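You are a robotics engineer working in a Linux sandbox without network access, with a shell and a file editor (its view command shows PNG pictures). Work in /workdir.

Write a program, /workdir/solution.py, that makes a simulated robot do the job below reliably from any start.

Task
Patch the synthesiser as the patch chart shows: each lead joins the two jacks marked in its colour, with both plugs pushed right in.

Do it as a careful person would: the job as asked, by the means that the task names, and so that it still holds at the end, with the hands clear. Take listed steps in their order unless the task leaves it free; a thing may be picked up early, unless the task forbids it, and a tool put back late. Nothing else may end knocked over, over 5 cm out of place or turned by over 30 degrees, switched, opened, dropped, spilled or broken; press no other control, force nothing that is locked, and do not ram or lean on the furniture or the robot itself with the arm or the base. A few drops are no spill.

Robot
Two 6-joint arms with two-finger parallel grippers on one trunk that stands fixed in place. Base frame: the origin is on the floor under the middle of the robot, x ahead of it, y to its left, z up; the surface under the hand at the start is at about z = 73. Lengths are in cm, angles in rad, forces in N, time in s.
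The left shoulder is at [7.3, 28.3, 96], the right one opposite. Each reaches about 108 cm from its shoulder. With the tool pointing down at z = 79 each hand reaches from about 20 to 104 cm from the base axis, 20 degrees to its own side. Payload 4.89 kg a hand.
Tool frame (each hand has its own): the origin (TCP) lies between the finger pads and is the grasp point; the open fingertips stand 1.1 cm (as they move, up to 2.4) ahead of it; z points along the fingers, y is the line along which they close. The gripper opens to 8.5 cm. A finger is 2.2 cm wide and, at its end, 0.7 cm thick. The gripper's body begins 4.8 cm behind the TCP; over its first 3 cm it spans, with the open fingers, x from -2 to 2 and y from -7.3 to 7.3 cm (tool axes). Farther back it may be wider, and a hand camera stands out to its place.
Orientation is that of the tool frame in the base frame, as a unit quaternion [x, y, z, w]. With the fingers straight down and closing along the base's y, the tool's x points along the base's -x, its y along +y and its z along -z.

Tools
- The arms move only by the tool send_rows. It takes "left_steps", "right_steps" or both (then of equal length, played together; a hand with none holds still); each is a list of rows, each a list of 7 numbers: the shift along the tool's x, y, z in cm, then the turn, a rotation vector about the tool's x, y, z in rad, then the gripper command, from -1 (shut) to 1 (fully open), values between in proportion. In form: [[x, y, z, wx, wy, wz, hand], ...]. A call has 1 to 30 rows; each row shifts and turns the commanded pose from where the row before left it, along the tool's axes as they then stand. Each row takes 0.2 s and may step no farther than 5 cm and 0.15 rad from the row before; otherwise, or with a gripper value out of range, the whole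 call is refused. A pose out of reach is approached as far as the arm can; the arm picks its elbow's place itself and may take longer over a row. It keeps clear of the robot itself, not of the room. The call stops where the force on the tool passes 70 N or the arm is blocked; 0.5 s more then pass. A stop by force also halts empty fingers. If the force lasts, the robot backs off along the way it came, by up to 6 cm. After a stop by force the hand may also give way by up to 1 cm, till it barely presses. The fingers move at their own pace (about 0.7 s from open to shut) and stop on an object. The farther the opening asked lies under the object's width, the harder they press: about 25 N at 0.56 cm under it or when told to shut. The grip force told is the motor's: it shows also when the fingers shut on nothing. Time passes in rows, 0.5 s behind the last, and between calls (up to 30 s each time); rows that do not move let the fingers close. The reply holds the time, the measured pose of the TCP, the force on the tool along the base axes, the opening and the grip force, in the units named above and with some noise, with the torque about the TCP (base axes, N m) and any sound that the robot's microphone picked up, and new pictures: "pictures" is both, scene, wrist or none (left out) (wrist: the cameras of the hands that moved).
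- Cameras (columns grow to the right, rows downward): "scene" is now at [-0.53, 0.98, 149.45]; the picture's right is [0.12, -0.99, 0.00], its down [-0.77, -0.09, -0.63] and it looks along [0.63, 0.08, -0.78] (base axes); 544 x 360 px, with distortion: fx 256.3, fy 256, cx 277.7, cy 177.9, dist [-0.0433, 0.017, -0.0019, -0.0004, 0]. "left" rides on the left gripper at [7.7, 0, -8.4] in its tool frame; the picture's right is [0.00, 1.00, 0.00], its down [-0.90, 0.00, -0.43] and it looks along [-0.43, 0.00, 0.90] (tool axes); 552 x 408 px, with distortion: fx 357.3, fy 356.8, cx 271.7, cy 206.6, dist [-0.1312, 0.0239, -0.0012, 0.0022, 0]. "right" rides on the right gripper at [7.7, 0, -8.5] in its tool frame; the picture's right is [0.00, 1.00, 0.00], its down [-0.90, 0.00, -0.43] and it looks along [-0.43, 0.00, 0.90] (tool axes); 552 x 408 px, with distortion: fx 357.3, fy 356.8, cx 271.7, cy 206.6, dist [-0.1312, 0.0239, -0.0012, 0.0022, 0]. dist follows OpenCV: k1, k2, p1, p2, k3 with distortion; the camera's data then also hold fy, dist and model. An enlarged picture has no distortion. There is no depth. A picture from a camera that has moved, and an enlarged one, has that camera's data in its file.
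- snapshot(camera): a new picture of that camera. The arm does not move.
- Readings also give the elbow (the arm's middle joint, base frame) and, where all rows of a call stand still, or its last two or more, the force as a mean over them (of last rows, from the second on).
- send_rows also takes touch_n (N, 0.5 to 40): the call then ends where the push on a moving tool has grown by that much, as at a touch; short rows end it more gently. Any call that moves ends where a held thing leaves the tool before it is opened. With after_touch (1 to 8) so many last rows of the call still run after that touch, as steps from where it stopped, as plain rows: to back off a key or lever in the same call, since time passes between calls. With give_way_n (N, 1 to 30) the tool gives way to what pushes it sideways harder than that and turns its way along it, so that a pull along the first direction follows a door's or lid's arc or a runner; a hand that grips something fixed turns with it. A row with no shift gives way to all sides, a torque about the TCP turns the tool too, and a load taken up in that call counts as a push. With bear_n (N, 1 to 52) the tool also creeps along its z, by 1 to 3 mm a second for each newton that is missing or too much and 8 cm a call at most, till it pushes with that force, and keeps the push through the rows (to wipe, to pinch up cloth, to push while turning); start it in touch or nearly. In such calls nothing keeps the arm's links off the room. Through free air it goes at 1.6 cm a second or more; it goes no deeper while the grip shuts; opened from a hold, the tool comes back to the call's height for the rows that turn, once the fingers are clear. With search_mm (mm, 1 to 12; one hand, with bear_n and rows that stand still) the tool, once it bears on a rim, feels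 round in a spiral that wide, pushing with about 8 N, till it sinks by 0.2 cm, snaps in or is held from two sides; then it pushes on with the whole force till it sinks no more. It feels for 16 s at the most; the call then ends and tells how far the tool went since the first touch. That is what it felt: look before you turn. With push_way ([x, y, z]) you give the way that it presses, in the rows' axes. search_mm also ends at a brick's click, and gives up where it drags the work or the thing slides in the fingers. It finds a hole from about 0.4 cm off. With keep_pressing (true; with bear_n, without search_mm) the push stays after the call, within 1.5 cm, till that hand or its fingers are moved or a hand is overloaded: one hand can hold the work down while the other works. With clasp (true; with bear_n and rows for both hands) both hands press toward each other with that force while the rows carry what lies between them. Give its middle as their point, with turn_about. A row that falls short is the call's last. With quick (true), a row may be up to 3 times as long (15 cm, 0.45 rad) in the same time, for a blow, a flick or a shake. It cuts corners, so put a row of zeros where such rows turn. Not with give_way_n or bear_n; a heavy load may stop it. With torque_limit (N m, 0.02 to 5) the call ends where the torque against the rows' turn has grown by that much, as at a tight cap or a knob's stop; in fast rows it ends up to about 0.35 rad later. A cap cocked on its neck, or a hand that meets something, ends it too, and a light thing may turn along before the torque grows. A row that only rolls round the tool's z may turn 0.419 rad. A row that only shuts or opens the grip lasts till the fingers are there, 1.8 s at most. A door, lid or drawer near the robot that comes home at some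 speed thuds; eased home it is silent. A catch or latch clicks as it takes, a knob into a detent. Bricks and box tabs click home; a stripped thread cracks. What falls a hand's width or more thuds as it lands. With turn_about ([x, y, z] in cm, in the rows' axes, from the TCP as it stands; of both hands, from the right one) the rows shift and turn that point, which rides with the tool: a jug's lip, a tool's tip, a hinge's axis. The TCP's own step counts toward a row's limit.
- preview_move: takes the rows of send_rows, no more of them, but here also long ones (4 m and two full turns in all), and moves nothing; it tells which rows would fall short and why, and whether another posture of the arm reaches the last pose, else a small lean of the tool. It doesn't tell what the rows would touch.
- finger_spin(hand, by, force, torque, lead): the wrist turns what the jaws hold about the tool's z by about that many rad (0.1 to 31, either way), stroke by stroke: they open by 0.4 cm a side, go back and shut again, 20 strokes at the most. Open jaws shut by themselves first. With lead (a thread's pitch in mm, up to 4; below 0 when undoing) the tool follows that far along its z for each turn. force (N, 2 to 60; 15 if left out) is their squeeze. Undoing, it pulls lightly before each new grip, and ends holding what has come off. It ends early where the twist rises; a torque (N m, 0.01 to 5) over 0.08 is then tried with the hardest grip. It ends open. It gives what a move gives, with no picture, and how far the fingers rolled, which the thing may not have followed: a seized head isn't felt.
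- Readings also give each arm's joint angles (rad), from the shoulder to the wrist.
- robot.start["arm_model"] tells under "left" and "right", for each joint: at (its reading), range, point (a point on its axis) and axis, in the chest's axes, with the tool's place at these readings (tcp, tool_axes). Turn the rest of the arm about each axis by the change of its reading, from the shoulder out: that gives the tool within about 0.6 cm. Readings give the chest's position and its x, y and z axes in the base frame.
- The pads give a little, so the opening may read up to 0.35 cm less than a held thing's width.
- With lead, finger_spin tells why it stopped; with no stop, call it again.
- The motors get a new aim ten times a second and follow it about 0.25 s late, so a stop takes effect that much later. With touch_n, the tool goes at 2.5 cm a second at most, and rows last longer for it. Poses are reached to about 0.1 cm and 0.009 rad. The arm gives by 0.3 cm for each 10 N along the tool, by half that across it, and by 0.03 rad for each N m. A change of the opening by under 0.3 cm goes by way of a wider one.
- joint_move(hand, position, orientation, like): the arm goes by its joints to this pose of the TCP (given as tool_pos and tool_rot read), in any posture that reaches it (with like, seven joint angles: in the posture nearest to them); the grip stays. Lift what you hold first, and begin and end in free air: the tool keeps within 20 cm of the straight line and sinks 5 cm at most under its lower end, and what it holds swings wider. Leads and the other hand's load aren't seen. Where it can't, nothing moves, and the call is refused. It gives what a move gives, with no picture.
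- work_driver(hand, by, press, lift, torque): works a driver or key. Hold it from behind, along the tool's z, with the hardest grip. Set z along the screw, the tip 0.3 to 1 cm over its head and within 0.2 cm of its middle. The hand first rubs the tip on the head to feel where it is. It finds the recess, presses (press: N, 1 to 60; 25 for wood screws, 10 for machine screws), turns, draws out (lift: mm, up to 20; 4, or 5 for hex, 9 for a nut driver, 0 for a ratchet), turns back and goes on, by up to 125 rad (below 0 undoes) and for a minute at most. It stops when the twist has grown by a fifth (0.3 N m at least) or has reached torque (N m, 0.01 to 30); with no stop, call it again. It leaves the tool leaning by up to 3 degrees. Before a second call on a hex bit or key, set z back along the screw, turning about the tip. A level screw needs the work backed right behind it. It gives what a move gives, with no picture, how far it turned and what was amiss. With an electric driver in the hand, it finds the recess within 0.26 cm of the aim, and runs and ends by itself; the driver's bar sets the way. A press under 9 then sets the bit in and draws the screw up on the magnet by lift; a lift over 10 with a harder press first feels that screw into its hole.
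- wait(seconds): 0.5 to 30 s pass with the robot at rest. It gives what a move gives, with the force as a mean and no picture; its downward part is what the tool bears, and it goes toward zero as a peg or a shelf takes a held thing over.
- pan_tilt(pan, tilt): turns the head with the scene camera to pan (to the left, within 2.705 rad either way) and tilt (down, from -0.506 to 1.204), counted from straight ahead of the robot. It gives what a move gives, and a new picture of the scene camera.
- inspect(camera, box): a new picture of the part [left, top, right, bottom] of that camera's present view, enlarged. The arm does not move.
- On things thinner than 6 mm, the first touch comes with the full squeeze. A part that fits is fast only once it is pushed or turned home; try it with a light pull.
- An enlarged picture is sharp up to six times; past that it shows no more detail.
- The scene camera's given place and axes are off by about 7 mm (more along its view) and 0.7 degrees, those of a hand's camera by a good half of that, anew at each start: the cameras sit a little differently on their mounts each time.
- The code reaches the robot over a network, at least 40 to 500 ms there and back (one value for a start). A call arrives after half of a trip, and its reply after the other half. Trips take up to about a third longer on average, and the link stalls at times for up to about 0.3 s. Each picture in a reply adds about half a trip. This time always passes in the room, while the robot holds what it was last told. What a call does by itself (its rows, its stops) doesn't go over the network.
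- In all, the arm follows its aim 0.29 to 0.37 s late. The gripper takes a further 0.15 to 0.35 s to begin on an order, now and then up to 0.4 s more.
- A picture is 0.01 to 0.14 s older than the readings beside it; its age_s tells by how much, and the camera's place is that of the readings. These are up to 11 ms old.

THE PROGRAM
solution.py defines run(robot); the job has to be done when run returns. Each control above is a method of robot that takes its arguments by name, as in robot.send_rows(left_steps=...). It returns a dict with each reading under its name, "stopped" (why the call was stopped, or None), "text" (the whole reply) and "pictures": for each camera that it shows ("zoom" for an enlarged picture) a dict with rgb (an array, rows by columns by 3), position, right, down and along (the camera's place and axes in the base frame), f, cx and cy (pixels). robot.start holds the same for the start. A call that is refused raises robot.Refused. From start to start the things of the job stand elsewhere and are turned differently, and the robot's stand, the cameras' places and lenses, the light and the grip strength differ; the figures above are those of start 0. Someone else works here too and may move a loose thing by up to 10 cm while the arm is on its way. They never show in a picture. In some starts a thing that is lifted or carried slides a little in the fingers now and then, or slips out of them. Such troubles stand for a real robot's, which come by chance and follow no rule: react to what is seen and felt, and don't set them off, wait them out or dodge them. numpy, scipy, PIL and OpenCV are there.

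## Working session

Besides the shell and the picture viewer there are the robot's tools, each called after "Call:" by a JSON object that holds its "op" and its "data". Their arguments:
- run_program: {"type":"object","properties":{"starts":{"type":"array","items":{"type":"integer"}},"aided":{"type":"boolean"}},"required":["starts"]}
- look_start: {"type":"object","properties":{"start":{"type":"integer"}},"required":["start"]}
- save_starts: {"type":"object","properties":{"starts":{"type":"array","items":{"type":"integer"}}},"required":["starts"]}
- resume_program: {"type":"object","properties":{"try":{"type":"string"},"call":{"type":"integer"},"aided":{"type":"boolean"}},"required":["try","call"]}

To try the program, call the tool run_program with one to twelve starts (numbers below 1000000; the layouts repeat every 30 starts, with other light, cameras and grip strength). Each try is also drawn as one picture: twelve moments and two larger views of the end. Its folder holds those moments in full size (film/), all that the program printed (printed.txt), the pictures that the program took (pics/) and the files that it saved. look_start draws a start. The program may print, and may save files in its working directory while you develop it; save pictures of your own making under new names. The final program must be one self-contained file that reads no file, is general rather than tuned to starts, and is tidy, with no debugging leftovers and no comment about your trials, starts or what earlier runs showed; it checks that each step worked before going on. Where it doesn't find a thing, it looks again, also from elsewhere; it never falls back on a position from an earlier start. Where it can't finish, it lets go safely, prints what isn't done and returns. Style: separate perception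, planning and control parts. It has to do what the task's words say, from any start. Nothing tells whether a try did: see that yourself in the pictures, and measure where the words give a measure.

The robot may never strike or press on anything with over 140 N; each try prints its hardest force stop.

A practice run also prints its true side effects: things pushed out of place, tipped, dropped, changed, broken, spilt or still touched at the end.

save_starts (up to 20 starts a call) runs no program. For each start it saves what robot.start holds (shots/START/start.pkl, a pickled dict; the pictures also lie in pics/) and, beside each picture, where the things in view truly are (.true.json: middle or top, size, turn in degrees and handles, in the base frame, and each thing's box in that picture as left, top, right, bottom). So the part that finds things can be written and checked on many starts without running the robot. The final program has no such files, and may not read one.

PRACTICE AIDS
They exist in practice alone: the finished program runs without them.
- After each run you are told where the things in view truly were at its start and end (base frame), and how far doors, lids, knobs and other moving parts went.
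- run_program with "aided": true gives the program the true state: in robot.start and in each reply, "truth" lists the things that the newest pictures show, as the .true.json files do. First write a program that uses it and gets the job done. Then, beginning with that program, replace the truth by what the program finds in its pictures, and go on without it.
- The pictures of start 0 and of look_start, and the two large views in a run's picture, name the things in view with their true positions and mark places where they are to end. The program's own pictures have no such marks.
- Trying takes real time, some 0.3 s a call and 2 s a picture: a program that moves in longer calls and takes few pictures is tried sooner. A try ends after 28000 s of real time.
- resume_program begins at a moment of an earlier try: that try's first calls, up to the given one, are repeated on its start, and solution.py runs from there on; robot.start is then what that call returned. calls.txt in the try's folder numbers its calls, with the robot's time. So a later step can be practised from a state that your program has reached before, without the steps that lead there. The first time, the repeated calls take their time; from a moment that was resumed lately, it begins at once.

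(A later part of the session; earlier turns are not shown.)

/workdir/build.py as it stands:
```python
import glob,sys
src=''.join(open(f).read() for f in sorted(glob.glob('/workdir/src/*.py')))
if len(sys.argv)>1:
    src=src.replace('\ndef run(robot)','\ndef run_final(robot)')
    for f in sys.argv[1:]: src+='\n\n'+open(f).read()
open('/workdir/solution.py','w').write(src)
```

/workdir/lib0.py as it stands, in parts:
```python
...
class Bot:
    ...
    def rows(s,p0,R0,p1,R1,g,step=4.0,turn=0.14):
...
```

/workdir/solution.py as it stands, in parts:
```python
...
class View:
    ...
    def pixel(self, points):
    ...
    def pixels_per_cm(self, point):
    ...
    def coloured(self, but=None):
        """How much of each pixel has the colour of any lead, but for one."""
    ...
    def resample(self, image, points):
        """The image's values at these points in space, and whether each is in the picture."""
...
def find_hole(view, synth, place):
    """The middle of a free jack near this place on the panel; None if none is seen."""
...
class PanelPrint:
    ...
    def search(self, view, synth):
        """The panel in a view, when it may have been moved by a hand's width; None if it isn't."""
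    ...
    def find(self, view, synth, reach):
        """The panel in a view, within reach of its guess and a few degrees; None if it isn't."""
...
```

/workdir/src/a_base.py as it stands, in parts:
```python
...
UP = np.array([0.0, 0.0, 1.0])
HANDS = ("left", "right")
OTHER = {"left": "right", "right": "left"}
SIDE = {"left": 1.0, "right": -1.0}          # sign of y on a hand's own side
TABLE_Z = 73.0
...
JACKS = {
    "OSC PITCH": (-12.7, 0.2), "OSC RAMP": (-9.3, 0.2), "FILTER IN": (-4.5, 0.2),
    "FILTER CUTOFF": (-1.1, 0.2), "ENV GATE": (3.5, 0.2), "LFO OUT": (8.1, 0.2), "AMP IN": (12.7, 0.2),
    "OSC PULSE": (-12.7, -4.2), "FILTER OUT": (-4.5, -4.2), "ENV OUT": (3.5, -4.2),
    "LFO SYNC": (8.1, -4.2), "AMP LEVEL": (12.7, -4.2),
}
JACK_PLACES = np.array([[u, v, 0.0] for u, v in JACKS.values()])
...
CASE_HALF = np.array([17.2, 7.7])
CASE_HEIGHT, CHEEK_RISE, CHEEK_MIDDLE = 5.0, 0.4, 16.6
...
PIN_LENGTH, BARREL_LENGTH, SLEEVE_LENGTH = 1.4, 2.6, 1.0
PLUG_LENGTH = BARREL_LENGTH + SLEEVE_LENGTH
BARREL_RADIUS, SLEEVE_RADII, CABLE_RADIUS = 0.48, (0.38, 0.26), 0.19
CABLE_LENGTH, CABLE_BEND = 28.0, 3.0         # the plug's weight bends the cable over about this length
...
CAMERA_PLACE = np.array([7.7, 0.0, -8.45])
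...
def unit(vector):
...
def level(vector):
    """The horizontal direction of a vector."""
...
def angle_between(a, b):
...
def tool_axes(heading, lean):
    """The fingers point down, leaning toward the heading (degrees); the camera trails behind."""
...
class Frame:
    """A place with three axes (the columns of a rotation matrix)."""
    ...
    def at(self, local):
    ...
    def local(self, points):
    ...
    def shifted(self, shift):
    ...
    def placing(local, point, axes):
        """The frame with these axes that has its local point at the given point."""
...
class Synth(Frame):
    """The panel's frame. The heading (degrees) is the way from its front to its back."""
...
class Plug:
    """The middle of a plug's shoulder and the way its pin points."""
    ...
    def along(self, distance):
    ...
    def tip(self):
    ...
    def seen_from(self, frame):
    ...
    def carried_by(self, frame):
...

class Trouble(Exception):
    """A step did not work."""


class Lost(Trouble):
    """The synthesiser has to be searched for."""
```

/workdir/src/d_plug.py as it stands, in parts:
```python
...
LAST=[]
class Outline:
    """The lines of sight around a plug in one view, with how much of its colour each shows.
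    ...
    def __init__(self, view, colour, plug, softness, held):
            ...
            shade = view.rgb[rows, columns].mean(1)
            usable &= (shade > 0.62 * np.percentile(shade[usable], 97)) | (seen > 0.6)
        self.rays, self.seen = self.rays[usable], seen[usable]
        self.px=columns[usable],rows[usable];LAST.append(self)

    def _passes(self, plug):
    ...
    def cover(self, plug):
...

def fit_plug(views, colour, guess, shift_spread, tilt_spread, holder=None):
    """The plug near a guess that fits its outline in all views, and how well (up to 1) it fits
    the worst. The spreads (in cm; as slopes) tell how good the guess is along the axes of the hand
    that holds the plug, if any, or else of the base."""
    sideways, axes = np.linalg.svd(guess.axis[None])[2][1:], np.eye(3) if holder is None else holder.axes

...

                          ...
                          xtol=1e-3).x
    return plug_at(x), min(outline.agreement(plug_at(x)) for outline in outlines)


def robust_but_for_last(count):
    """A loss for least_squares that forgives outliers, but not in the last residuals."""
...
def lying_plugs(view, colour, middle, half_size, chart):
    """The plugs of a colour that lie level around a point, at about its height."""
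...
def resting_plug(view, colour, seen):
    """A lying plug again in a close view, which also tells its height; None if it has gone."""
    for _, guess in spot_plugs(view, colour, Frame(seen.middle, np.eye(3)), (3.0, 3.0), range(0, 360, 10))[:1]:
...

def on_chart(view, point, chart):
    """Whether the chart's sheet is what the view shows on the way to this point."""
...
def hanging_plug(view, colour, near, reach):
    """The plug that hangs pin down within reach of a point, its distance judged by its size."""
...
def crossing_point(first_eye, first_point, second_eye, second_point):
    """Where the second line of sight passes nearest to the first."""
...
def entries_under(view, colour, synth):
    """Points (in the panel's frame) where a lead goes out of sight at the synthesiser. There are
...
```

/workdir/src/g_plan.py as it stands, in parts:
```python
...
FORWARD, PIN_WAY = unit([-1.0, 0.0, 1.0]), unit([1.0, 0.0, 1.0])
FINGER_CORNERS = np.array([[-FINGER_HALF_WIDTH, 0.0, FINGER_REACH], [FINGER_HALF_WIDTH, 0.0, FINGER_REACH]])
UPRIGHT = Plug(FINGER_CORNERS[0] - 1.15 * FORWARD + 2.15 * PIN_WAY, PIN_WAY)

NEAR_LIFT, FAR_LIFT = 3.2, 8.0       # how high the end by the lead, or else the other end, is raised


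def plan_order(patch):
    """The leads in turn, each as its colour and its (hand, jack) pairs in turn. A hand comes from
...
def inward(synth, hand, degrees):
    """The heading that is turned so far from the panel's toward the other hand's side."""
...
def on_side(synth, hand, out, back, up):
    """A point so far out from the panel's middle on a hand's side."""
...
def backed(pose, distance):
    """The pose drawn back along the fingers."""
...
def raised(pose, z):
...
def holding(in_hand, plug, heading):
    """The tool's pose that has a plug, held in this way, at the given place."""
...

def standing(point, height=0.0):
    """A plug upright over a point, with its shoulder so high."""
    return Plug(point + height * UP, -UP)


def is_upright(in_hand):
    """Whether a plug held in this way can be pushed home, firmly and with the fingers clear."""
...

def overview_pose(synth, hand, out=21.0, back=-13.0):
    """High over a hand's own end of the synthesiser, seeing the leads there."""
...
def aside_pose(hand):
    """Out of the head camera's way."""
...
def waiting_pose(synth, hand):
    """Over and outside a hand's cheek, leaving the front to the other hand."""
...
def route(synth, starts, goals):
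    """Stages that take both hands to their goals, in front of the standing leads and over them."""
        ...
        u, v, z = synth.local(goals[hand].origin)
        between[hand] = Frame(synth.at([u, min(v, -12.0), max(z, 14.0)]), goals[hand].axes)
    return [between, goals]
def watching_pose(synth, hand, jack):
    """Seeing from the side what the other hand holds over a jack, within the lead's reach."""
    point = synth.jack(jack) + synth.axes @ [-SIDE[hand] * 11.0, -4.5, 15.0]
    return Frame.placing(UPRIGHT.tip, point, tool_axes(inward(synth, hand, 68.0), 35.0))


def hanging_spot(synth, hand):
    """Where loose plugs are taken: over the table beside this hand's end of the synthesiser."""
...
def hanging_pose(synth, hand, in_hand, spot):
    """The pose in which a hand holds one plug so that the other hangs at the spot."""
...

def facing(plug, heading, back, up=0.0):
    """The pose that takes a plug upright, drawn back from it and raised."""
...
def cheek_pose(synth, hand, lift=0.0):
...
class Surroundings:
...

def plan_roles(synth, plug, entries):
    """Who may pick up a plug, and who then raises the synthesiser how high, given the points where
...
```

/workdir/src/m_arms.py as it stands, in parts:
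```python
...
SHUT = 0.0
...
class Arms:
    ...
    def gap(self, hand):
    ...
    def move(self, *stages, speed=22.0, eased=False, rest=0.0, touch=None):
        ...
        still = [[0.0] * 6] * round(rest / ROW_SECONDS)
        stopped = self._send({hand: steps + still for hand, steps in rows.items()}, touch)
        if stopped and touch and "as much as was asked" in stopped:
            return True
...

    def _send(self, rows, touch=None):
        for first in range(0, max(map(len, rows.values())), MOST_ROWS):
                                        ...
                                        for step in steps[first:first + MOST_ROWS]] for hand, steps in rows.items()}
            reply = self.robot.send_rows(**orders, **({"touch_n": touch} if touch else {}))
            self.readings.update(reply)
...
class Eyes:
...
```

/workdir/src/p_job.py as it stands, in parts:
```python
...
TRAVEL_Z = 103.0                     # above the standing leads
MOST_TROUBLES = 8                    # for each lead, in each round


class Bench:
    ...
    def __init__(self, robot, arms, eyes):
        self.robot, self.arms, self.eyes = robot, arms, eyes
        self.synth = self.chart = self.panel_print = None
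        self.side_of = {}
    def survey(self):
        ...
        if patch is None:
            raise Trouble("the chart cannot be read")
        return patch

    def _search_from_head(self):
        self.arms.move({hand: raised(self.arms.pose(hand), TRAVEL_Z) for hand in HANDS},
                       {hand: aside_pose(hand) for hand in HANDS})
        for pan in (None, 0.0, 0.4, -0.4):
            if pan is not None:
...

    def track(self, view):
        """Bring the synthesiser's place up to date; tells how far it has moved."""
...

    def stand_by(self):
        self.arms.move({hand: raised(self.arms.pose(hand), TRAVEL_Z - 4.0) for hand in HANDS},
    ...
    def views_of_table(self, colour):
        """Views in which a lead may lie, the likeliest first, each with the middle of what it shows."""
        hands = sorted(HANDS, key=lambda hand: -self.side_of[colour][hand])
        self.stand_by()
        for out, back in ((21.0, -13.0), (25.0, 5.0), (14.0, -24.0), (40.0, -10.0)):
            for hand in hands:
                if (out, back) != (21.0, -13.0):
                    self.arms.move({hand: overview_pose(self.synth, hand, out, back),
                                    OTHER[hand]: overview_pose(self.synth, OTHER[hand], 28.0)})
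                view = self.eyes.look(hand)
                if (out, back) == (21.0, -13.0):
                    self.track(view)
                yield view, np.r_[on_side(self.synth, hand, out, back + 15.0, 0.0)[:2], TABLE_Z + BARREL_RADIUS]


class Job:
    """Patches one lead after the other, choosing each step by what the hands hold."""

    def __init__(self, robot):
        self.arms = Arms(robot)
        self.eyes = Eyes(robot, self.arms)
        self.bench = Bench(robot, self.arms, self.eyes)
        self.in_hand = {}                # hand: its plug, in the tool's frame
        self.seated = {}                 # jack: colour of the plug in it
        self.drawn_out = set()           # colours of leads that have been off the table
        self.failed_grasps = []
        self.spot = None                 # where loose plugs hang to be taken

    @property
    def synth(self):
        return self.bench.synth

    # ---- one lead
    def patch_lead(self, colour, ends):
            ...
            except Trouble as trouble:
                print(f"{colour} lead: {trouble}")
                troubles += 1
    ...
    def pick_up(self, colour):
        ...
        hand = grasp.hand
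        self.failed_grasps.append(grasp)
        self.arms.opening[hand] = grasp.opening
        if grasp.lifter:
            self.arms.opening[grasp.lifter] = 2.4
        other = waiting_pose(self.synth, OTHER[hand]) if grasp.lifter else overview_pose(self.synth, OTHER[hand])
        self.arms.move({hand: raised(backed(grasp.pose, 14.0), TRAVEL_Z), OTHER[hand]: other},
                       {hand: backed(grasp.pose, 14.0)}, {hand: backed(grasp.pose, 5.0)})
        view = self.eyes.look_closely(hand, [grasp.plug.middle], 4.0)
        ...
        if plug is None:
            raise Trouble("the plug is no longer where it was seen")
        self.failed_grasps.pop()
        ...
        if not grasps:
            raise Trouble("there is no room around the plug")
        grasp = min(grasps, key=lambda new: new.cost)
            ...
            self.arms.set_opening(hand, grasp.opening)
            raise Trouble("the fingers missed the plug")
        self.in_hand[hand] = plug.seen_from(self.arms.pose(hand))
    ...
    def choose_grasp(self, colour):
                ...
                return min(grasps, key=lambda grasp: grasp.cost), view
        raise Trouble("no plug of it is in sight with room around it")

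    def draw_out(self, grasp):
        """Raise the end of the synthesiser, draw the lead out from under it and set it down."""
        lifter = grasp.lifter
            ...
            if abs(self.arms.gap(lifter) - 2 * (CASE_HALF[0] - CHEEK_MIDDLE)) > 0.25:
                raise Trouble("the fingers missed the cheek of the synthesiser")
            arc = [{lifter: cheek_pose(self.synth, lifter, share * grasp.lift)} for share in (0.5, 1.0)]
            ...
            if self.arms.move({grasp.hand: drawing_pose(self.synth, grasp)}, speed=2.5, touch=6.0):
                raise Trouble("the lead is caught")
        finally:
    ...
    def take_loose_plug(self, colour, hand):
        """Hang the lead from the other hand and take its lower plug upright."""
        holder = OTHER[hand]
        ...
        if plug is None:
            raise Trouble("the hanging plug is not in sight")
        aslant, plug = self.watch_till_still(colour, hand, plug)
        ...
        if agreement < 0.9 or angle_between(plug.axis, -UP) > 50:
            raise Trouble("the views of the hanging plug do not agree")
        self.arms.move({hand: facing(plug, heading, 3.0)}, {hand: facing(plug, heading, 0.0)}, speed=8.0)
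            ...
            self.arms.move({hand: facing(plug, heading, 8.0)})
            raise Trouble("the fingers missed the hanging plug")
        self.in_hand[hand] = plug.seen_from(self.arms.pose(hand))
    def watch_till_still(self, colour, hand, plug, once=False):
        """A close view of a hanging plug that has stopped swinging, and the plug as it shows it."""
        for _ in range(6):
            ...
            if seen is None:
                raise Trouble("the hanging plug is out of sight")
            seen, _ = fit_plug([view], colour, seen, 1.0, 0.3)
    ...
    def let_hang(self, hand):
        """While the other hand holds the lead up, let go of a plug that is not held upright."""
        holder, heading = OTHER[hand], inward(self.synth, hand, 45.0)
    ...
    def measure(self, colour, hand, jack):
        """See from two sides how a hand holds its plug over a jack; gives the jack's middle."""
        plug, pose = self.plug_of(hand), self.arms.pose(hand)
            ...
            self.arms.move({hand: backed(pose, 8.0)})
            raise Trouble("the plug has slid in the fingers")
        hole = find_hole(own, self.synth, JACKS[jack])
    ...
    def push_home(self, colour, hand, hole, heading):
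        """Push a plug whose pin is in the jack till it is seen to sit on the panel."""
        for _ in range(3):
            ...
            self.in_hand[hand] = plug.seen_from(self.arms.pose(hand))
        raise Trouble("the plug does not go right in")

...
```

View /workdir/v/m.png

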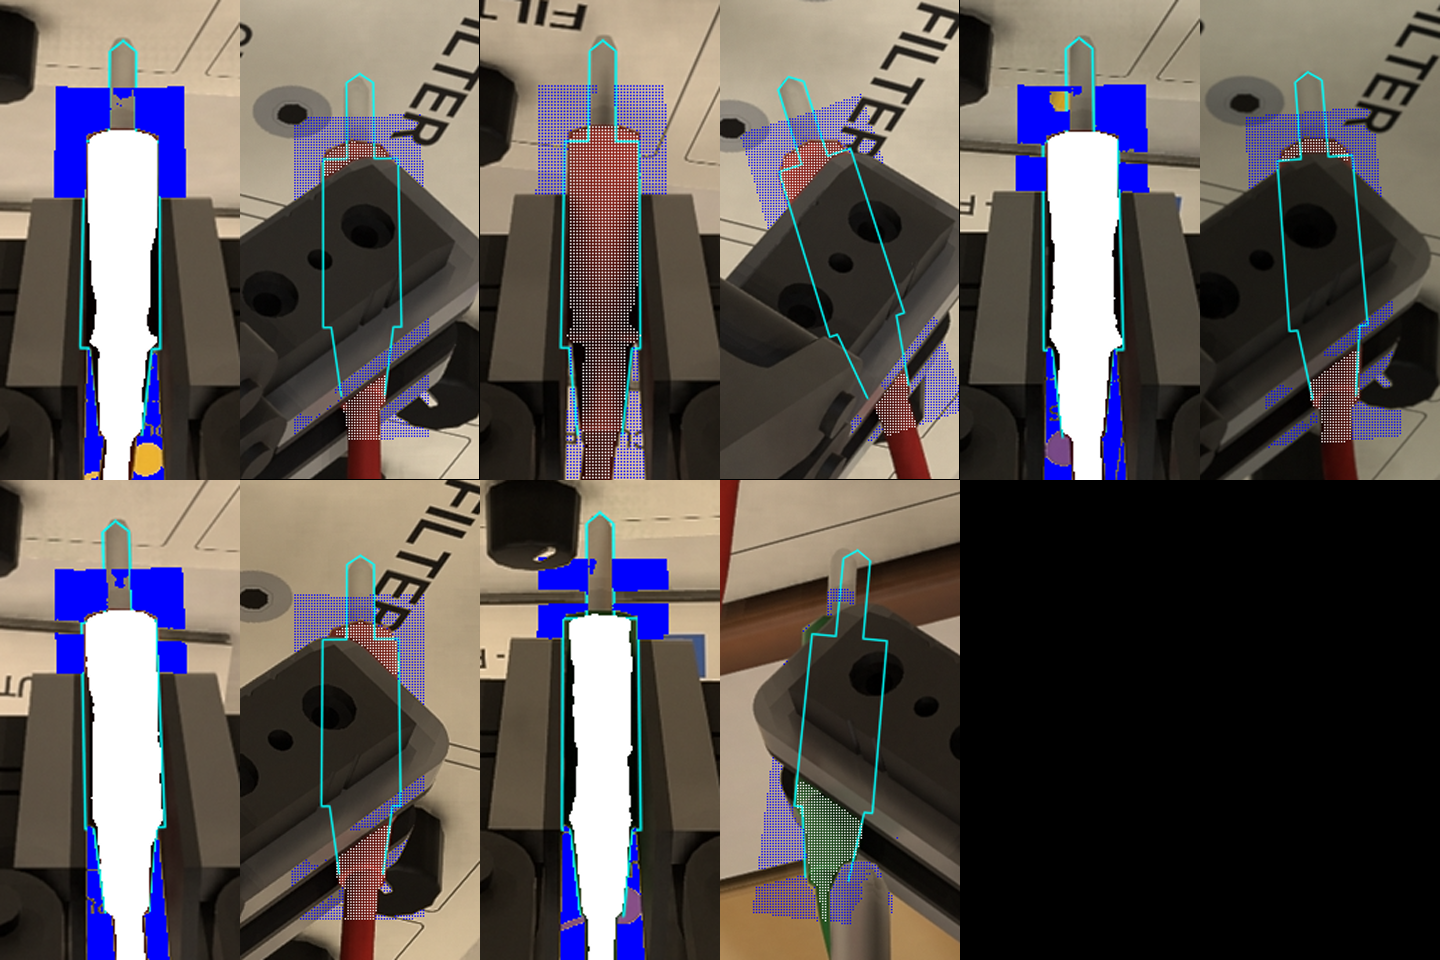

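```bash
cd /workdir && python3 - <<'E'
p='src/d_plug.py'; s=open(p).read()
s=s.replace("        self.px=columns[usable],rows[usable];LAST.append(self)\n","").replace("LAST=[]\n","")
s=s.replace("shade > 0.62 *","shade > 0.7 *")
s=s.replace('''def fit_plug(views, colour, guess, shift_spread, tilt_spread, holder=None):
    """The plug near a guess that fits its outline in all views, and how well (up to 1) it fits
    the worst. The spreads (in cm; as slopes) tell how good the guess is along the axes of the hand
    that holds the plug, if any, or else of the base."""''','''def fit_plug(views, colour, guess, shift_spread, tilt_spread, holder=None):
    """The plug near a guess that fits its outline in all views, and how well (up to 1) it fits
    each. The spreads (in cm; as slopes) tell how good the guess is along the axes of the hand
    that holds the plug, if any, or else of the base."""''')
s=s.replace("    return plug_at(x), min(outline.agreement(plug_at(x)) for outline in outlines)","    return plug_at(x), *(outline.agreement(plug_at(x)) for outline in outlines)")
s=s.replace('''    """A lying plug again in a close view, which also tells its height; None if it has gone."""''','''    """A lying plug again, in a close view; None if it has gone."""''')
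s=s.replace('''def on_chart(''','''def plug_height(view, colour, hole, holder=None):
    """How far above the panel the shoulder of a plug in this jack is; None if none is seen there."""
    plug, agreement = fit_plug([view], colour, standing(hole, 0.2), 0.05 + np.abs(UP if holder is None else UP @ holder.axes),
                               0.03, holder)
    return plug.shoulder[2] - hole[2] if agreement > 0.8 else None


def on_chart(''')
open(p,'w').write(s)
E
python3 - <<'E'
p='/workdir/src/d_plug.py'; s=open(p).read()
# spreads as principal axes: give them in a frame
a=s.index('def fit_plug('); b=s.index('def robust_but_for_last')
s=s[:a]+'''def fit_plug(views, colour, guess, shift_spread, tilt_spread, axes=np.eye(3), held=False):
    """The plug near a guess that fits its outline in all views, and how well (up to 1) it fits
    each. The spreads (in cm; as slopes) tell how good the guess is along the three axes."""
    sideways = np.linalg.svd(guess.axis[None])[2][1:]

    def plug_at(x):
        axis = unit(guess.axis + x[3:] @ sideways)
        return Plug(guess.middle + x[:3] + axis * BARREL_LENGTH / 2, axis)

    def misses(x):
        plug = plug_at(x)
        return np.concatenate([(outline.cover(plug) - outline.seen) / 0.3 for outline in outlines]
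                              + [3 * x[:3] @ axes / shift_spread, 3 * (plug.axis - guess.axis) @ axes / tilt_spread])

    x = np.zeros(5)
    for softness in (0.3, 0.12, 0.05):
        outlines = [Outline(view, colour, plug_at(x), softness, held) for view in views]
        x = least_squares(misses, x, loss=robust_but_for_last(6), x_scale=[1, 1, 1, 0.5, 0.5], max_nfev=15,
                          xtol=1e-3).x
    return (plug_at(x), *(outline.agreement(plug_at(x)) for outline in outlines))


'''+s[b:]
a=s.index('def plug_height('); b=s.index('def on_chart(')
s=s[:a]+'''def held_plug(own, side, colour, guess, pose):
    """The plug between the pads, from the hand's own view and one from the side; None if it isn't."""
    plug, in_own, in_side = fit_plug([own, side], colour, guess, [1.0, 0.3, 1.0], [0.3, 0.02, 0.3], pose.axes, True)
    return plug if in_own > 0.9 and in_side > 0.6 else None


def plug_height(view, colour, hole, held):
    """How far above the panel the shoulder of the plug in a jack is; None if none is seen there."""
    plug, agreement = fit_plug([view], colour, standing(hole, 0.2), [0.02, 0.02, 1.0], 0.03, held=held)
    return plug.shoulder[2] - hole[2] if agreement > 0.8 else None


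'''+s[b:]
open(p,'w').write(s)

p='/workdir/src/a_base.py'; s=open(p).read()
s=s.replace('''class Trouble(Exception):''','''def standing(point, height=0.0):
    """A plug upright over a point, with its shoulder so high."""
    return Plug(point + height * UP, -UP)


class Trouble(Exception):''')
open(p,'w').write(s)

p='/workdir/src/g_plan.py'; s=open(p).read()
s=s.replace('''def standing(point, height=0.0):
    """A plug upright over a point, with its shoulder so high."""
    return Plug(point + height * UP, -UP)


''','')
s=s.replace("NEAR_LIFT, FAR_LIFT = 3.2, 8.0 ","NEAR_LIFT, FAR_LIFT = 5.5, 9.0 ")
s=s.replace('''    point = synth.jack(jack) + synth.axes @ [-SIDE[hand] * 11.0, -4.5, 15.0]
    return Frame.placing(UPRIGHT.tip, point, tool_axes(inward(synth, hand, 68.0), 35.0))
''','''    point = synth.jack(jack) + synth.axes @ [-SIDE[hand] * 11.0, -3.0, 15.0]
    return Frame.placing(UPRIGHT.tip, point, tool_axes(inward(synth, hand, 88.0), 35.0))


def checking_pose(synth, hand):
    """Looking at the patched panel from the front."""
    return Frame.placing(CAMERA_PLACE, on_side(synth, hand, 16.0, -24.0, 22.0), tool_axes(inward(synth, hand, 25.0), 25.0))
''')
s=s.replace("min(v, -12.0), max(z, 14.0)","min(v, -10.5), max(z, 13.0)")
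s=s.replace('''def facing(plug''','''def laying_pose(synth, hand, spot):
    """Where a hand lets go of a lead that it has lowered on to the table, from the spot backward."""
    return Frame([*(spot + 20.0 * synth.axes[:, 1])[:2], TABLE_Z + 6.0], tool_axes(synth.heading, 10.0))


def facing(plug''')
open(p,'w').write(s)

p='/workdir/src/m_arms.py'; s=open(p).read()
s=s.replace('''    def _send(self, rows, touch=None):''','''    def settle(self, hand, goal):
        """Take out what is left of a hand's error at its goal."""
        for _ in range(3):
            if np.linalg.norm((self.pose(hand).origin - goal.origin)[:2]) < 0.05:
                return
            self.move({hand: goal})

    def feel_for_hole(self, hand):
        """Bear down on what the hand holds and circle till it sinks."""
        self._send({hand: [[0.0] * 6] * 3}, bear_n=14.0, search_mm=4.0, push_way=(-UP @ self.pose(hand).axes).tolist())

    def _send(self, rows, **options):''')
s=s.replace("for hand, steps in rows.items()}, touch)","for hand, steps in rows.items()},\n                             **({\"touch_n\": touch} if touch else {}))")
s=s.replace('''self.robot.send_rows(**orders, **({"touch_n": touch} if touch else {}))''','''self.robot.send_rows(**orders, **options)''')
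open(p,'w').write(s)
E
cat > /tmp/job_tail.py <<'E'
class Job:
    """Patches one lead after the other, choosing each step by what the hands hold."""

    def __init__(self, robot):
        self.robot = robot
        self.arms = Arms(robot)
        self.eyes = Eyes(robot, self.arms)
        self.bench = Bench(robot, self.arms, self.eyes)
        self.in_hand = {}                # hand: its plug, in the tool's frame
        self.seated = set()              # jacks with their plugs right in
        self.grasp = None                # the grasp of a lead that is not off the table yet
        self.failed_grasps = []
        self.pinned = {}                 # colour: whether that lead was felt to be pinned down
        self.spot = None                 # where loose plugs hang to be taken

    @property
    def synth(self):
        return self.bench.synth

    def holders(self):
        return [hand for hand in HANDS if self.arms.holds(hand)]

    def plug_of(self, hand):
        return self.in_hand[hand].carried_by(self.arms.pose(hand))

    def attempt(self, what, step, *arguments):
        """Carry out a step; tells whether it went without trouble."""
        try:
            step(*arguments)
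            return True
        except (Trouble, self.robot.Refused) as trouble:
            print(f"{what}: {trouble}")
            self.arms.wait(0.5)
            return False

    # ---- the whole job

    def run(self):
        leads = []
        if any(self.attempt("survey", self.bench.survey) for _ in range(3)):
            leads = plan_order(self.bench.patch)
        else:
            print("Not done: the synthesiser and its chart were not made out.")
        for _ in range(ROUNDS):
            if not self.unfinished(leads):
                break
            for colour, ends in self.unfinished(leads):
                self.patch_lead(colour, ends)
            self.attempt("check", self.check, leads)
        self.attempt("clearing the hands", self.bench.step_aside)
        for colour, ends in self.unfinished(leads):
            print(f"Not done: the {colour} lead from {ends[0][1]} to {ends[1][1]}.")

    def unfinished(self, leads):
        return [(colour, ends) for colour, ends in leads if any(jack not in self.seated for _, jack in ends)]

    def check(self, leads):
        """Look at every plug that has been put in, and go to those that do not seem to be right in."""
        plugs = [(colour, hand, jack) for colour, ends in leads for hand, jack in ends if jack in self.seated]
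        for colour, hand, jack in self.bench.doubtful(plugs):
            self.attempt(f"{colour} lead", self.press_again, colour, hand, jack)
            if self.holders():
                self.leave_plug(hand)

    # ---- one lead

    def patch_lead(self, colour, ends):
        """Join the jacks of ends, (hand, jack) in turn, or leave the lead after too many troubles."""
        troubles = in_a_row = 0
        while self.unfinished([(colour, ends)]) and troubles < MOST_TROUBLES:
            if self.attempt(f"{colour} lead", self.next_step, colour, ends):
                in_a_row = 0
                continue
            troubles, in_a_row = troubles + 1, in_a_row + 1
            if in_a_row % 3 == 0 or troubles == MOST_TROUBLES:
                self.put_down(colour, ends)

    def next_step(self, colour, ends):
        holders = self.holders()
        ready = [hand for hand in holders if self.arms.holds_barrel(hand) and is_upright(self.in_hand[hand])]
        done = [(hand, jack) for hand, jack in ends if jack in self.seated]
        waiting = [(hand, jack) for hand, jack in ends if jack not in self.seated]
        if all(hand in ready for hand, _ in waiting):
            self.plug_in(colour, *waiting[0])
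        elif done:
            self.pull_out(colour, *done[0])
        elif not holders:
            self.pick_up(colour)
        elif self.grasp and self.grasp.lifter:
            self.draw_out(colour, self.grasp)
        elif self.grasp:
            self.lift_off(colour, self.grasp)
        elif len(holders) == 1:
            self.take_loose_plug(colour, OTHER[holders[0]])
        else:
            self.let_hang(next(hand for hand in HANDS if hand not in ready))

    def put_down(self, colour, ends):
        """Empty the hands, laying a loose lead on the table."""
        if self.holders() and not any(jack in self.seated for _, jack in ends):
            self.attempt(f"{colour} lead", self.lower_lead)
        for hand in self.holders():
            self.attempt(f"{colour} lead", self.leave_plug, hand)
        self.grasp = None

    def lower_lead(self):
        if self.grasp:
            self.arms.move({self.grasp.hand: backed(self.grasp.pose, 1.0)}, speed=8.0)
            return
        if len(self.holders()) == 2:
            self.let_hang(HANDS[0])
        holder = self.holders()[0]
        self.arms.move({holder: hanging_pose(self.synth, holder, self.in_hand[holder], self.spot),
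                        OTHER[holder]: overview_pose(self.synth, OTHER[holder])})
        self.arms.move({holder: laying_pose(self.synth, holder, self.spot)}, speed=10.0)

    # ---- from the table

    def pick_up(self, colour):
        grasp = self.choose_grasp(colour)
        hand, other = grasp.hand, OTHER[grasp.hand]
        self.failed_grasps.append(grasp)
        self.arms.opening[hand] = self.arms.opening[other] = grasp.opening
        self.arms.move({hand: raised(backed(grasp.pose, 14.0), TRAVEL_Z),
                        other: (waiting_pose if grasp.lifter else overview_pose)(self.synth, other)},
                       {hand: backed(grasp.pose, 14.0)}, {hand: backed(grasp.pose, 5.0)})
        self.grasp = grasp = self.refine_grasp(colour, grasp)
        self.arms.opening[hand] = grasp.opening
        self.arms.move({hand: backed(grasp.pose, 3.0)}, {hand: grasp.pose.shifted(1.5 * UP)}, speed=8.0)
        self.arms.move({hand: grasp.pose.shifted(0.03 * UP)}, speed=1.3, touch=4.0)
        self.arms.set_opening(hand, SHUT)
        if not self.arms.holds_barrel(hand):
            self.arms.set_opening(hand, grasp.opening)
            self.arms.move({hand: backed(grasp.pose, 8.0)})
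            raise Trouble("the fingers missed the plug")
        self.in_hand[hand] = grasp.plug.seen_from(self.arms.pose(hand))
        self.spot = hanging_spot(self.synth, hand)

    def grasps_of(self, colour, view, plug, hand, lifter, lift):
        others = view.coloured(but=colour)
        surroundings = Surroundings(self.synth, self.bench.chart, bool(self.seated), lifter, lift)
        return plan_grasps(plug, hand, surroundings, lambda points: view.resample(others, points)[0].mean(),
                           self.failed_grasps, lifter, lift)

    def choose_grasp(self, colour):
        for view, middle in self.bench.views_of_table(colour):
            plugs = lying_plugs(view, colour, middle, (36.0, 32.0), self.bench.chart)
            entries = entries_under(view, colour, self.synth) if plugs else []
            grasps = [grasp for plug in plugs for role in plan_roles(self.synth, plug, entries, self.pinned.get(colour))
                      for grasp in self.grasps_of(colour, view, plug, *role)]
            if grasps:
                return min(grasps, key=lambda grasp: grasp.cost)
        raise Trouble("no plug of it is in sight with room around it")

    def refine_grasp(self, colour, grasp):
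        """Much the same grasp, planned anew from a close view."""
        view = self.eyes.look_closely(grasp.hand, [grasp.plug.middle], 4.0)
        plug = resting_plug(view, colour, grasp.plug)
        grasps = self.grasps_of(colour, view, plug, grasp.hand, grasp.lifter, grasp.lift) if plug else []
        grasps = [new for new in grasps if Rotation.from_matrix(new.pose.axes.T @ grasp.pose.axes).magnitude() < 0.3]
        if not grasps:
            self.arms.move({grasp.hand: backed(grasp.pose, 14.0)})
            raise Trouble("there is no room around the plug" if plug else "the plug is no longer where it was seen")
        return min(grasps, key=lambda new: new.cost + self.repeats(grasp, new))

    def lift_off(self, colour, grasp):
        """Lift a lead that seems to lie free, feeling whether it does."""
        hand = grasp.hand
        self.arms.move({hand: backed(grasp.pose, 3.0)}, speed=8.0)
        hanging = hanging_pose(self.synth, hand, self.in_hand[hand], self.spot)
        over = Frame((grasp.pose.origin + hanging.origin) / 2, grasp.pose.axes)
        if self.arms.move({hand: raised(over, TABLE_Z + CABLE_LENGTH + 6.0)}, speed=2.5, touch=5.0):
            self.pinned[colour] = True
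            self.put_down(colour, [])
            raise Trouble("the lead is held fast")
        self.lifted(colour)

    def lifted(self, colour):
        self.pinned[colour], self.grasp = False, None
        self.failed_grasps.clear()

    def draw_out(self, colour, grasp):
        """Raise the end of the synthesiser, draw the lead out from under it and set it down."""
        hand, lifter = grasp.hand, grasp.lifter
        if self.arms.pose(hand).origin[2] < grasp.pose.origin[2] + 0.3:
            self.arms.move({hand: backed(grasp.pose, 0.4)})
        self.grip_cheek(lifter)
        try:
            self.arms.move(*[{lifter: cheek_pose(self.synth, lifter, share * grasp.lift)} for share in (0.5, 1.0)],
                           speed=2.5)
            for extra in (0.0, 2.5):
                if extra:
                    self.arms.move({hand: self.arms.pose(hand).shifted(-4.0 * UP)}, speed=8.0)
                    self.arms.move({lifter: cheek_pose(self.synth, lifter, grasp.lift + extra)}, speed=2.5)
                if not self.arms.move({hand: drawing_pose(self.synth, grasp, 2.5 * extra)}, speed=2.5, touch=6.0):
                    self.lifted(colour)
                    return
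            self.arms.move({hand: self.arms.pose(hand).shifted(-6.0 * UP)}, speed=8.0)
            raise Trouble("the lead is caught")
        finally:
            self.set_down(lifter, grasp.lift)

    def grip_cheek(self, hand):
        self.arms.opening[hand] = CHEEK_OPENING
        self.arms.move({hand: raised(cheek_pose(self.synth, hand), TRAVEL_Z - 6.0)},
                       {hand: cheek_pose(self.synth, hand).shifted(7.0 * UP)})
        self.bench.track(hand)
        grip = cheek_pose(self.synth, hand)
        self.arms.move({hand: grip.shifted(0.9 * UP)}, speed=10.0)
        self.arms.settle(hand, grip.shifted(0.9 * UP))
        self.arms.move({hand: grip.shifted(-0.15 * UP)}, speed=1.0, touch=4.0)
        self.arms.set_opening(hand, SHUT)
        if abs(self.arms.gap(hand) - 2 * (CASE_HALF[0] - CHEEK_MIDDLE)) > 0.25:
            self.leave_cheek(hand)
            raise Trouble("the fingers missed the cheek of the synthesiser")

    def set_down(self, hand, lift):
        try:
            if self.arms.holds(hand):
                self.arms.move(*[{hand: cheek_pose(self.synth, hand, height)} for height in (lift / 2, 0.8)], speed=2.5)
                self.arms.move({hand: cheek_pose(self.synth, hand).shifted(-0.2 * UP)}, speed=1.0)
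        finally:
            self.leave_cheek(hand)

    def leave_cheek(self, hand):
        self.arms.set_opening(hand, CHEEK_OPENING)
        self.arms.move({hand: self.arms.pose(hand).shifted(8.0 * UP)}, {hand: waiting_pose(self.synth, hand)})

    # ---- from hand to hand

    def take_loose_plug(self, colour, hand):
        """Hang the lead from the other hand and take its lower plug upright."""
        holder = OTHER[hand]
        hanging = hanging_pose(self.synth, holder, self.in_hand[holder], self.spot)
        if np.linalg.norm(hanging.origin - self.arms.pose(holder).origin) > 2.0:
            self.arms.move({holder: raised(self.arms.pose(holder), hanging.origin[2])}, {holder: hanging},
                           speed=20.0, eased=True)
        self.arms.opening[hand] = 6.0
        plug = self.find_loose_plug(colour, hand)
        aslant, plug = self.watch_till_still(colour, hand, plug)
        heading = inward(self.synth, hand, 45.0)
        self.arms.move({hand: facing(standing(plug.middle, -BARREL_LENGTH / 2), heading, 6.0)})
        ahead, seen = self.watch_till_still(colour, hand, plug, once=True)
        middle = crossing_point(aslant.camera.origin, plug.middle, ahead.camera.origin, seen.middle)
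        guess = Plug(middle + seen.shoulder - seen.middle, seen.axis)
        plug, *agreements = fit_plug([aslant, ahead], colour, guess, 1.0, 0.5)
        if min(agreements) < 0.9 or angle_between(plug.axis, -UP) > 55:
            raise Trouble("the views of the hanging plug do not agree")
        self.arms.move({hand: facing(plug, heading, 3.0)}, {hand: facing(plug, heading, 0.0)}, speed=8.0)
        self.arms.settle(hand, facing(plug, heading, 0.0))
        self.arms.set_opening(hand, SHUT)
        if not self.arms.holds_barrel(hand):
            self.arms.set_opening(hand, 6.0)
            self.arms.move({hand: facing(plug, heading, 8.0)})
            raise Trouble("the fingers missed the hanging plug")
        self.in_hand[hand] = plug.seen_from(self.arms.pose(hand))

    def find_loose_plug(self, colour, hand):
        for degrees, back, up in ((18.0, 11.0, 0.0), (45.0, 13.0, 7.0)):
            expected = standing(self.spot, up - BARREL_LENGTH / 2)
            self.arms.move({hand: facing(expected, inward(self.synth, hand, degrees), back, 4.0)}, rest=0.6)
            plug = hanging_plug(self.eyes.look(hand), colour, expected.middle, 10.0)
            if plug is not None:
                return plug
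        raise Trouble("the hanging plug is not in sight")

    def watch_till_still(self, colour, hand, plug, once=False):
        """A close view of a hanging plug that has stopped swinging, and the plug as it shows it."""
        for look in range(8):
            view = self.eyes.look_closely(hand, [plug.middle], 4.0)
            seen = hanging_plug(view, colour, plug.middle, 2.5)
            if seen is None:
                raise Trouble("the hanging plug is out of sight")
            seen, _ = fit_plug([view], colour, seen, 1.0, 0.3)
            swing = np.linalg.norm(view.pixel(seen.middle) - view.pixel(plug.middle)) / view.pixels_per_cm(seen.middle)
            plug = seen
            if once or (look and swing < 0.15):
                break
            self.arms.wait(0.7)
        return view, plug

    def let_hang(self, hand):
        """While the other hand holds the lead up, let go of a plug that is not held upright."""
        holder = OTHER[hand]
        stages = plan_handover(self.synth, hand, {side: self.arms.pose(side) for side in HANDS}, self.in_hand, self.spot)
        self.arms.move(*stages, speed=14.0)
        if not self.arms.holds(holder):
            raise Trouble("the plug has slipped out of the fingers")
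        self.arms.set_opening(hand, 6.0)
        release = self.arms.pose(hand)
        self.arms.move({hand: release.shifted(-7.0 * level(release.axes[:, 2]))})

    # ---- into the jacks

    def go_before(self, hand, jack, in_hand):
        """Bring a hand, with what it holds, before a jack, and the other to where it sees it."""
        def goals():
            return {hand: backed(over_jack(self.synth, hand, in_hand, self.synth.jack(jack), 2.0), 7.5),
                    OTHER[hand]: watching_pose(self.synth, OTHER[hand], jack)}

        self.arms.move(*route(self.synth, {side: self.arms.pose(side) for side in HANDS}, goals()), speed=18.0)
        if self.bench.track(hand, OTHER[hand], "scene") > 0.8:
            self.arms.move(*route(self.synth, {side: self.arms.pose(side) for side in HANDS}, goals()), speed=18.0)

    def plug_in(self, colour, hand, jack):
        self.go_before(hand, jack, self.in_hand[hand])
        self.arms.move({hand: over_jack(self.synth, hand, self.in_hand[hand], self.synth.jack(jack), 2.0)},
                       speed=10.0, rest=0.4)
        try:
            hole = self.measure(colour, hand, jack)
            self.enter(colour, hand, hole)
            self.push_home(colour, hand, hole)
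        except Trouble:
            self.arms.move({hand: self.arms.pose(hand).shifted(2.0 * UP)}, speed=3.0)
            self.arms.move({hand: backed(self.arms.pose(hand), 7.0)}, speed=10.0)
            raise
        self.seated.add(jack)
        self.leave_plug(hand)

    def measure(self, colour, hand, jack):
        """See from two sides how a hand holds its plug over a jack; gives the jack's middle."""
        if self.bench.track(hand, OTHER[hand]) > 0.6:
            raise Trouble("the synthesiser has moved")
        guess, pose = self.plug_of(hand), self.arms.pose(hand)
        own = self.eyes.look_closely(hand, [self.synth.jack(jack), guess.along(-PLUG_LENGTH)], 1.0)
        side = self.eyes.look_closely(OTHER[hand], [guess.tip, guess.along(-PLUG_LENGTH)], 1.5)
        plug = held_plug(own, side, colour, guess, pose) if self.arms.holds_barrel(hand) else None
        self.in_hand[hand] = plug.seen_from(pose) if plug else ASKEW
        if not is_upright(self.in_hand[hand]):
            raise Trouble("the plug has slid in the fingers")
        hole = find_hole(own, self.synth, JACKS[jack])
        return self.synth.jack(jack) if hole is None else hole

    def enter(self, colour, hand, hole):
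        """Set the pin into the mouth of the jack."""
        def over(height):
            return over_jack(self.synth, hand, self.in_hand[hand], hole, height)

        self.arms.move({hand: over(1.0)}, {hand: over(0.35)}, speed=3.0)
        self.arms.settle(hand, over(0.35))
        self.arms.move({hand: over(-0.5)}, speed=1.0, touch=5.0)
        if self.plug_of(hand).tip[2] > hole[2] - 0.3:
            self.arms.feel_for_hole(hand)
            if self.plug_of(hand).tip[2] > hole[2] - 0.3 or not self.arms.holds(hand):
                raise Trouble("the pin does not enter the jack")

    def height_in(self, colour, hand, hole):
        view = self.eyes.look_closely(hand, [hole, hole + PLUG_LENGTH * UP], 1.0)
        return plug_height(view, colour, hole, held=True)

    def push_home(self, colour, hand, hole):
        """Push a plug whose pin is in the jack till it is seen to sit on the panel."""
        for _ in range(3):
            pose = self.arms.pose(hand)
            room = min(pose.at(FINGER_CORNERS)[:, 2].min(), self.plug_of(hand).shoulder[2]) - hole[2]
            self.arms.move({hand: pose.shifted(-(room + 0.33) * UP)}, speed=1.5, rest=0.6)
            height = self.height_in(colour, hand, hole)
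            if height is None or height > PIN_LENGTH - 0.3:
                raise Trouble("the pin is not in the jack")
            if height < 0.12:
                return
            self.arms.set_opening(hand, PLUG_OPENING)
            self.grip_standing(hand, hole, height)
        raise Trouble("the plug does not go right in")

    def grip_standing(self, hand, hole, height):
        pose = over_jack(self.synth, hand, UPRIGHT, hole, height - PIN_LENGTH)
        self.arms.move({hand: pose}, speed=4.0)
        self.arms.settle(hand, pose)
        self.arms.set_opening(hand, SHUT)
        self.in_hand[hand] = standing(hole, height).seen_from(self.arms.pose(hand))

    def leave_plug(self, hand):
        self.arms.set_opening(hand, PLUG_OPENING)
        pose = self.arms.pose(hand)
        clear = pose.shifted(1.8 * UP - 4.0 * level(-pose.axes[:, 0]))
        self.arms.move({hand: clear}, {hand: backed(clear, 8.0)}, speed=10.0)

    def take_hold_in(self, colour, hand, jack):
        """Grip the plug in a jack; gives how far it stands out of it."""
        self.arms.opening[hand] = PLUG_OPENING
        self.go_before(hand, jack, UPRIGHT)
        hole = self.synth.jack(jack)
        before = facing(standing(hole), inward(self.synth, hand, PLUGGING_TURN), 4.0, 1.8)
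        self.arms.move({hand: before}, speed=10.0, rest=0.4)
        height = self.height_in(colour, hand, hole)
        if height is None:
            self.seated.discard(jack)
            self.arms.move({hand: backed(before, 8.0)})
            raise Trouble(f"no plug of it is in {jack}")
        self.grip_standing(hand, hole, height)
        if not self.arms.holds_barrel(hand):
            self.leave_plug(hand)
            raise Trouble(f"the fingers missed the plug in {jack}")
        return height

    def press_again(self, colour, hand, jack):
        self.take_hold_in(colour, hand, jack)
        self.seated.discard(jack)
        self.push_home(colour, hand, self.synth.jack(jack))
        self.seated.add(jack)

    def pull_out(self, colour, hand, jack):
        """Unplug a lead whose other plug has got away, to hang it up and start afresh."""
        self.take_hold_in(colour, hand, jack)
        self.seated.discard(jack)
        self.spot = hanging_spot(self.synth, hand)
        self.arms.move({hand: self.arms.pose(hand).shifted(2.5 * UP)}, speed=1.5)
        self.arms.move({hand: backed(self.arms.pose(hand), 8.0)}, speed=8.0)
        if not self.arms.holds(OTHER[hand]):
            self.arms.move({OTHER[hand]: overview_pose(self.synth, OTHER[hand])})
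            self.arms.move({hand: raised(self.arms.pose(hand), self.synth.origin[2] + CABLE_LENGTH + 8.0)},
                           speed=2.5, touch=5.0)


def run(robot):
    Job(robot).run()
E
python3 - <<'E'
p='/workdir/src/p_job.py'; s=open(p).read()
s=s[:s.index('class Job:')]+open('/tmp/job_tail.py').read()
s=s.replace("MOST_TROUBLES = 8                    # for each lead, in each round\n","ROUNDS, MOST_TROUBLES = 3, 9         # troubles are counted for each lead in each round\nPLUG_OPENING, CHEEK_OPENING = 1.7, 2.4\n")
s=s.replace("self.synth = self.chart = self.panel_print = None","self.synth = self.chart = self.panel_print = self.patch = None")
s=s.replace('''            raise Trouble("the chart cannot be read")
        return patch
''','''            raise Trouble("the chart cannot be read")
        self.patch = patch

    def step_aside(self):
        self.arms.move({hand: raised(self.arms.pose(hand), TRAVEL_Z) for hand in HANDS},
                       {hand: aside_pose(hand) for hand in HANDS})
''')
s=s.replace('''    def _search_from_head(self):
        self.arms.move({hand: raised(self.arms.pose(hand), TRAVEL_Z) for hand in HANDS},
                       {hand: aside_pose(hand) for hand in HANDS})
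''','''    def _search_from_head(self):
        self.step_aside()
''')
a=s.index('    def track(self, view):'); b=s.index('    def stand_by(self)')
s=s[:a]+'''    def track(self, *cameras):
        """Bring the synthesiser's place up to date by one of these cameras; tells how far it has moved."""
        before = self.synth
        if not any(self._track_in(self.eyes.look(camera)) for camera in cameras):
            raise Trouble("the synthesiser is not where it was")
        return np.abs(self.synth.at(JACK_PLACES) - before.at(JACK_PLACES)).max()

    def _track_in(self, view):
        found = self.panel_print.find(view, self.synth, 2.0) or self.panel_print.search(view, self.synth)
        self.synth = found or self.synth
        return found is not None

    def _find_again(self):
        """Search for the synthesiser afresh; the hands have to be empty."""
        z = self.synth.origin[2]
        self._search_from_head()
        self.synth = Synth(*self.synth.origin[:2], self.synth.heading, z)
        self.stand_by()
        self.track(*HANDS)

'''+s[b:]
a=s.index('        hands = sorted(HANDS, key=lambda hand: -self.side_of'); b=s.index('class Job:')
s=s[:a]+'''        hands = sorted(HANDS, key=lambda hand: -self.side_of[colour][hand])
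        self.stand_by()
        first = self.eyes.look(hands[0])
        if not self._track_in(first) and not self._track_in(self.eyes.look(hands[1])):
            self._find_again()
            first = self.eyes.look(hands[0])
        for number, ((out, back), hand) in enumerate(itertools.product(LOOKOUTS, hands)):
            if number >= len(hands):
                self.arms.move({hand: overview_pose(self.synth, hand, out, back),
                                OTHER[hand]: overview_pose(self.synth, OTHER[hand], 28.0)})
            middle = np.r_[on_side(self.synth, hand, out, back + 15.0, 0.0)[:2], TABLE_Z + BARREL_RADIUS]
            yield self.eyes.look(hand) if number else first, middle

    def doubtful(self, plugs):
        """Those of the plugs, (colour, hand, jack), that neither hand's camera shows right in."""
        self.stand_by()
        self.arms.move({hand: checking_pose(self.synth, hand) for hand in HANDS}, rest=0.4)
        for camera in HANDS:
            self.track(camera)
            plugs = [(colour, hand, jack) for colour, hand, jack in plugs if not self._shows_in(camera, colour, jack)]
        return plugs

    def _shows_in(self, camera, colour, jack):
        hole = self.synth.jack(jack)
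        view = self.eyes.look_closely(camera, [hole, hole + PLUG_LENGTH * UP], 1.0)
        height = plug_height(view, colour, hole, held=False)
        return height is not None and abs(height) < 0.22


'''+s[b:]
s=s.replace("        return min(grasps, key=lambda new: new.cost + self.repeats(grasp, new))","        return min(grasps, key=lambda new: new.cost)")
s=s.replace('''        self.failed_grasps.append(grasp)
        self.arms.opening[hand] = self.arms.opening[other] = grasp.opening
        self.arms.move({hand: raised(backed(grasp.pose, 14.0), TRAVEL_Z),
                        other: (waiting_pose if grasp.lifter else overview_pose)(self.synth, other)},
                       {hand: backed(grasp.pose, 14.0)}, {hand: backed(grasp.pose, 5.0)})
        self.grasp = grasp = self.refine_grasp(colour, grasp)
''','''        self.arms.opening[hand] = self.arms.opening[other] = grasp.opening
        try:
            self.arms.move({hand: raised(backed(grasp.pose, 14.0), TRAVEL_Z),
                            other: (waiting_pose if grasp.lifter else overview_pose)(self.synth, other)},
                           {hand: backed(grasp.pose, 14.0)}, {hand: backed(grasp.pose, 5.0)})
            self.grasp = grasp = self.refine_grasp(colour, grasp)
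        finally:
            self.tried_grasps.append(grasp)
''')
s=s.replace("failed_grasps","tried_grasps")
open(p,'w').write(s)

p='/workdir/src/a_base.py'; s=open(p).read()
s=s[:s.index('\n\nclass Lost(Trouble)')]+'\n\n'
open(p,'w').write(s)

p='/workdir/src/g_plan.py'; s=open(p).read()
s=s.replace('''
NEAR_LIFT, FAR_LIFT''','''ASKEW = Plug(UPRIGHT.shoulder, FORWARD + PIN_WAY)      # stands for a plug that has turned in the fingers
PLUGGING_TURN = 10.0                 # a hand comes to a jack from this many degrees to its own side

# Places (out from the panel's middle, back) from which a camera looks down for leads.
LOOKOUTS = ((21.0, -13.0), (25.0, 5.0), (14.0, -24.0), (40.0, -10.0))
NEAR_LIFT, FAR_LIFT''')
s=s.replace("def overview_pose(synth, hand, out=21.0, back=-13.0):","def overview_pose(synth, hand, out=LOOKOUTS[0][0], back=LOOKOUTS[0][1]):")
s=s.replace('''def is_upright(''','''def over_jack(synth, hand, in_hand, hole, height):
    """The pose that has a plug upright over a jack, with its tip so high."""
    return holding(in_hand, standing(hole, PIN_LENGTH + height), inward(synth, hand, PLUGGING_TURN))


def is_upright(''')
s=s.replace('''def laying_pose(''','''def plan_handover(synth, hand, poses, in_hand, spot):
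    """Stages in which the hands pass each other, till this one's plug is about to hang at the spot."""
    holder, axes = OTHER[hand], tool_axes(inward(synth, hand, 45.0), 30.0)
    anchor = raised(poses[holder], spot[2] + 2.0)
    plugs = poses[hand].at(in_hand[hand].middle), anchor.at(in_hand[holder].middle)
    passing = plugs[1] - SIDE[hand] * 14.0 * synth.axes[:, 0] + np.clip(plugs[0][2] - plugs[1][2], 0.0, 14.0) * UP
    release = spot + 9.0 * UP - 5.0 * level(axes[:, 2])
    return [{hand: Frame.placing(in_hand[hand].middle, passing, axes), holder: anchor},
            {hand: Frame.placing(in_hand[hand].middle, release, axes),
             holder: hanging_pose(synth, holder, in_hand[holder], spot)}]


def laying_pose(''')
a=s.index('def plan_roles(');
s=s[:a]+'''def plan_roles(synth, plug, entries, pinned):
    """Who may pick up a plug, and who then raises the synthesiser how high: (picker, lifter, lift).
    Entries are the points where the lead is seen to go under it; pinned is what was felt, if anything."""
    u, v, _ = synth.local(plug.middle)
    own = "right" if (np.mean(entries, 0)[0] if len(entries) else u) > 0 else "left"
    if pinned is False or (pinned is None and not len(entries)):
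        return [("right" if u > 0 else "left", None, 0.0)]
    roles = [(OTHER[own], own, NEAR_LIFT)] if v < 0 and abs(u) < CASE_HALF[0] + 14.0 else []
    if len(entries) and np.abs(entries[:, 0]).max() < CASE_HALF[0] - 3.0:
        roles.append((own, OTHER[own], FAR_LIFT))
    return roles if roles or pinned else [(own, None, 0.0)]


def drawing_pose(synth, grasp, flatter):
    """Where the picker has drawn the whole lead out from under the raised synthesiser."""
    u, v, _ = synth.local(grasp.plug.middle)
    return Frame(synth.at([0.35 * u, np.copysign(15.0 + flatter, v), 35.0]), grasp.pose.axes)
'''
open(p,'w').write(s)
E
grep -n "Lost\|view)" src/p_job.py | head -20; python3 build.py && python3 -m pyflakes solution.py
```

```text
32:                    self._note_sides(hand, self.eyes.corrected(hand, view))
41:        fronts = [self.eyes.corrected(hand, view) for hand, view, _ in sightings[2:4]]
61:            synth = find_case(view)
73:    def _note_sides(self, hand, view):
86:    def _track_in(self, view):
python3.13: No module named pyflakes
```

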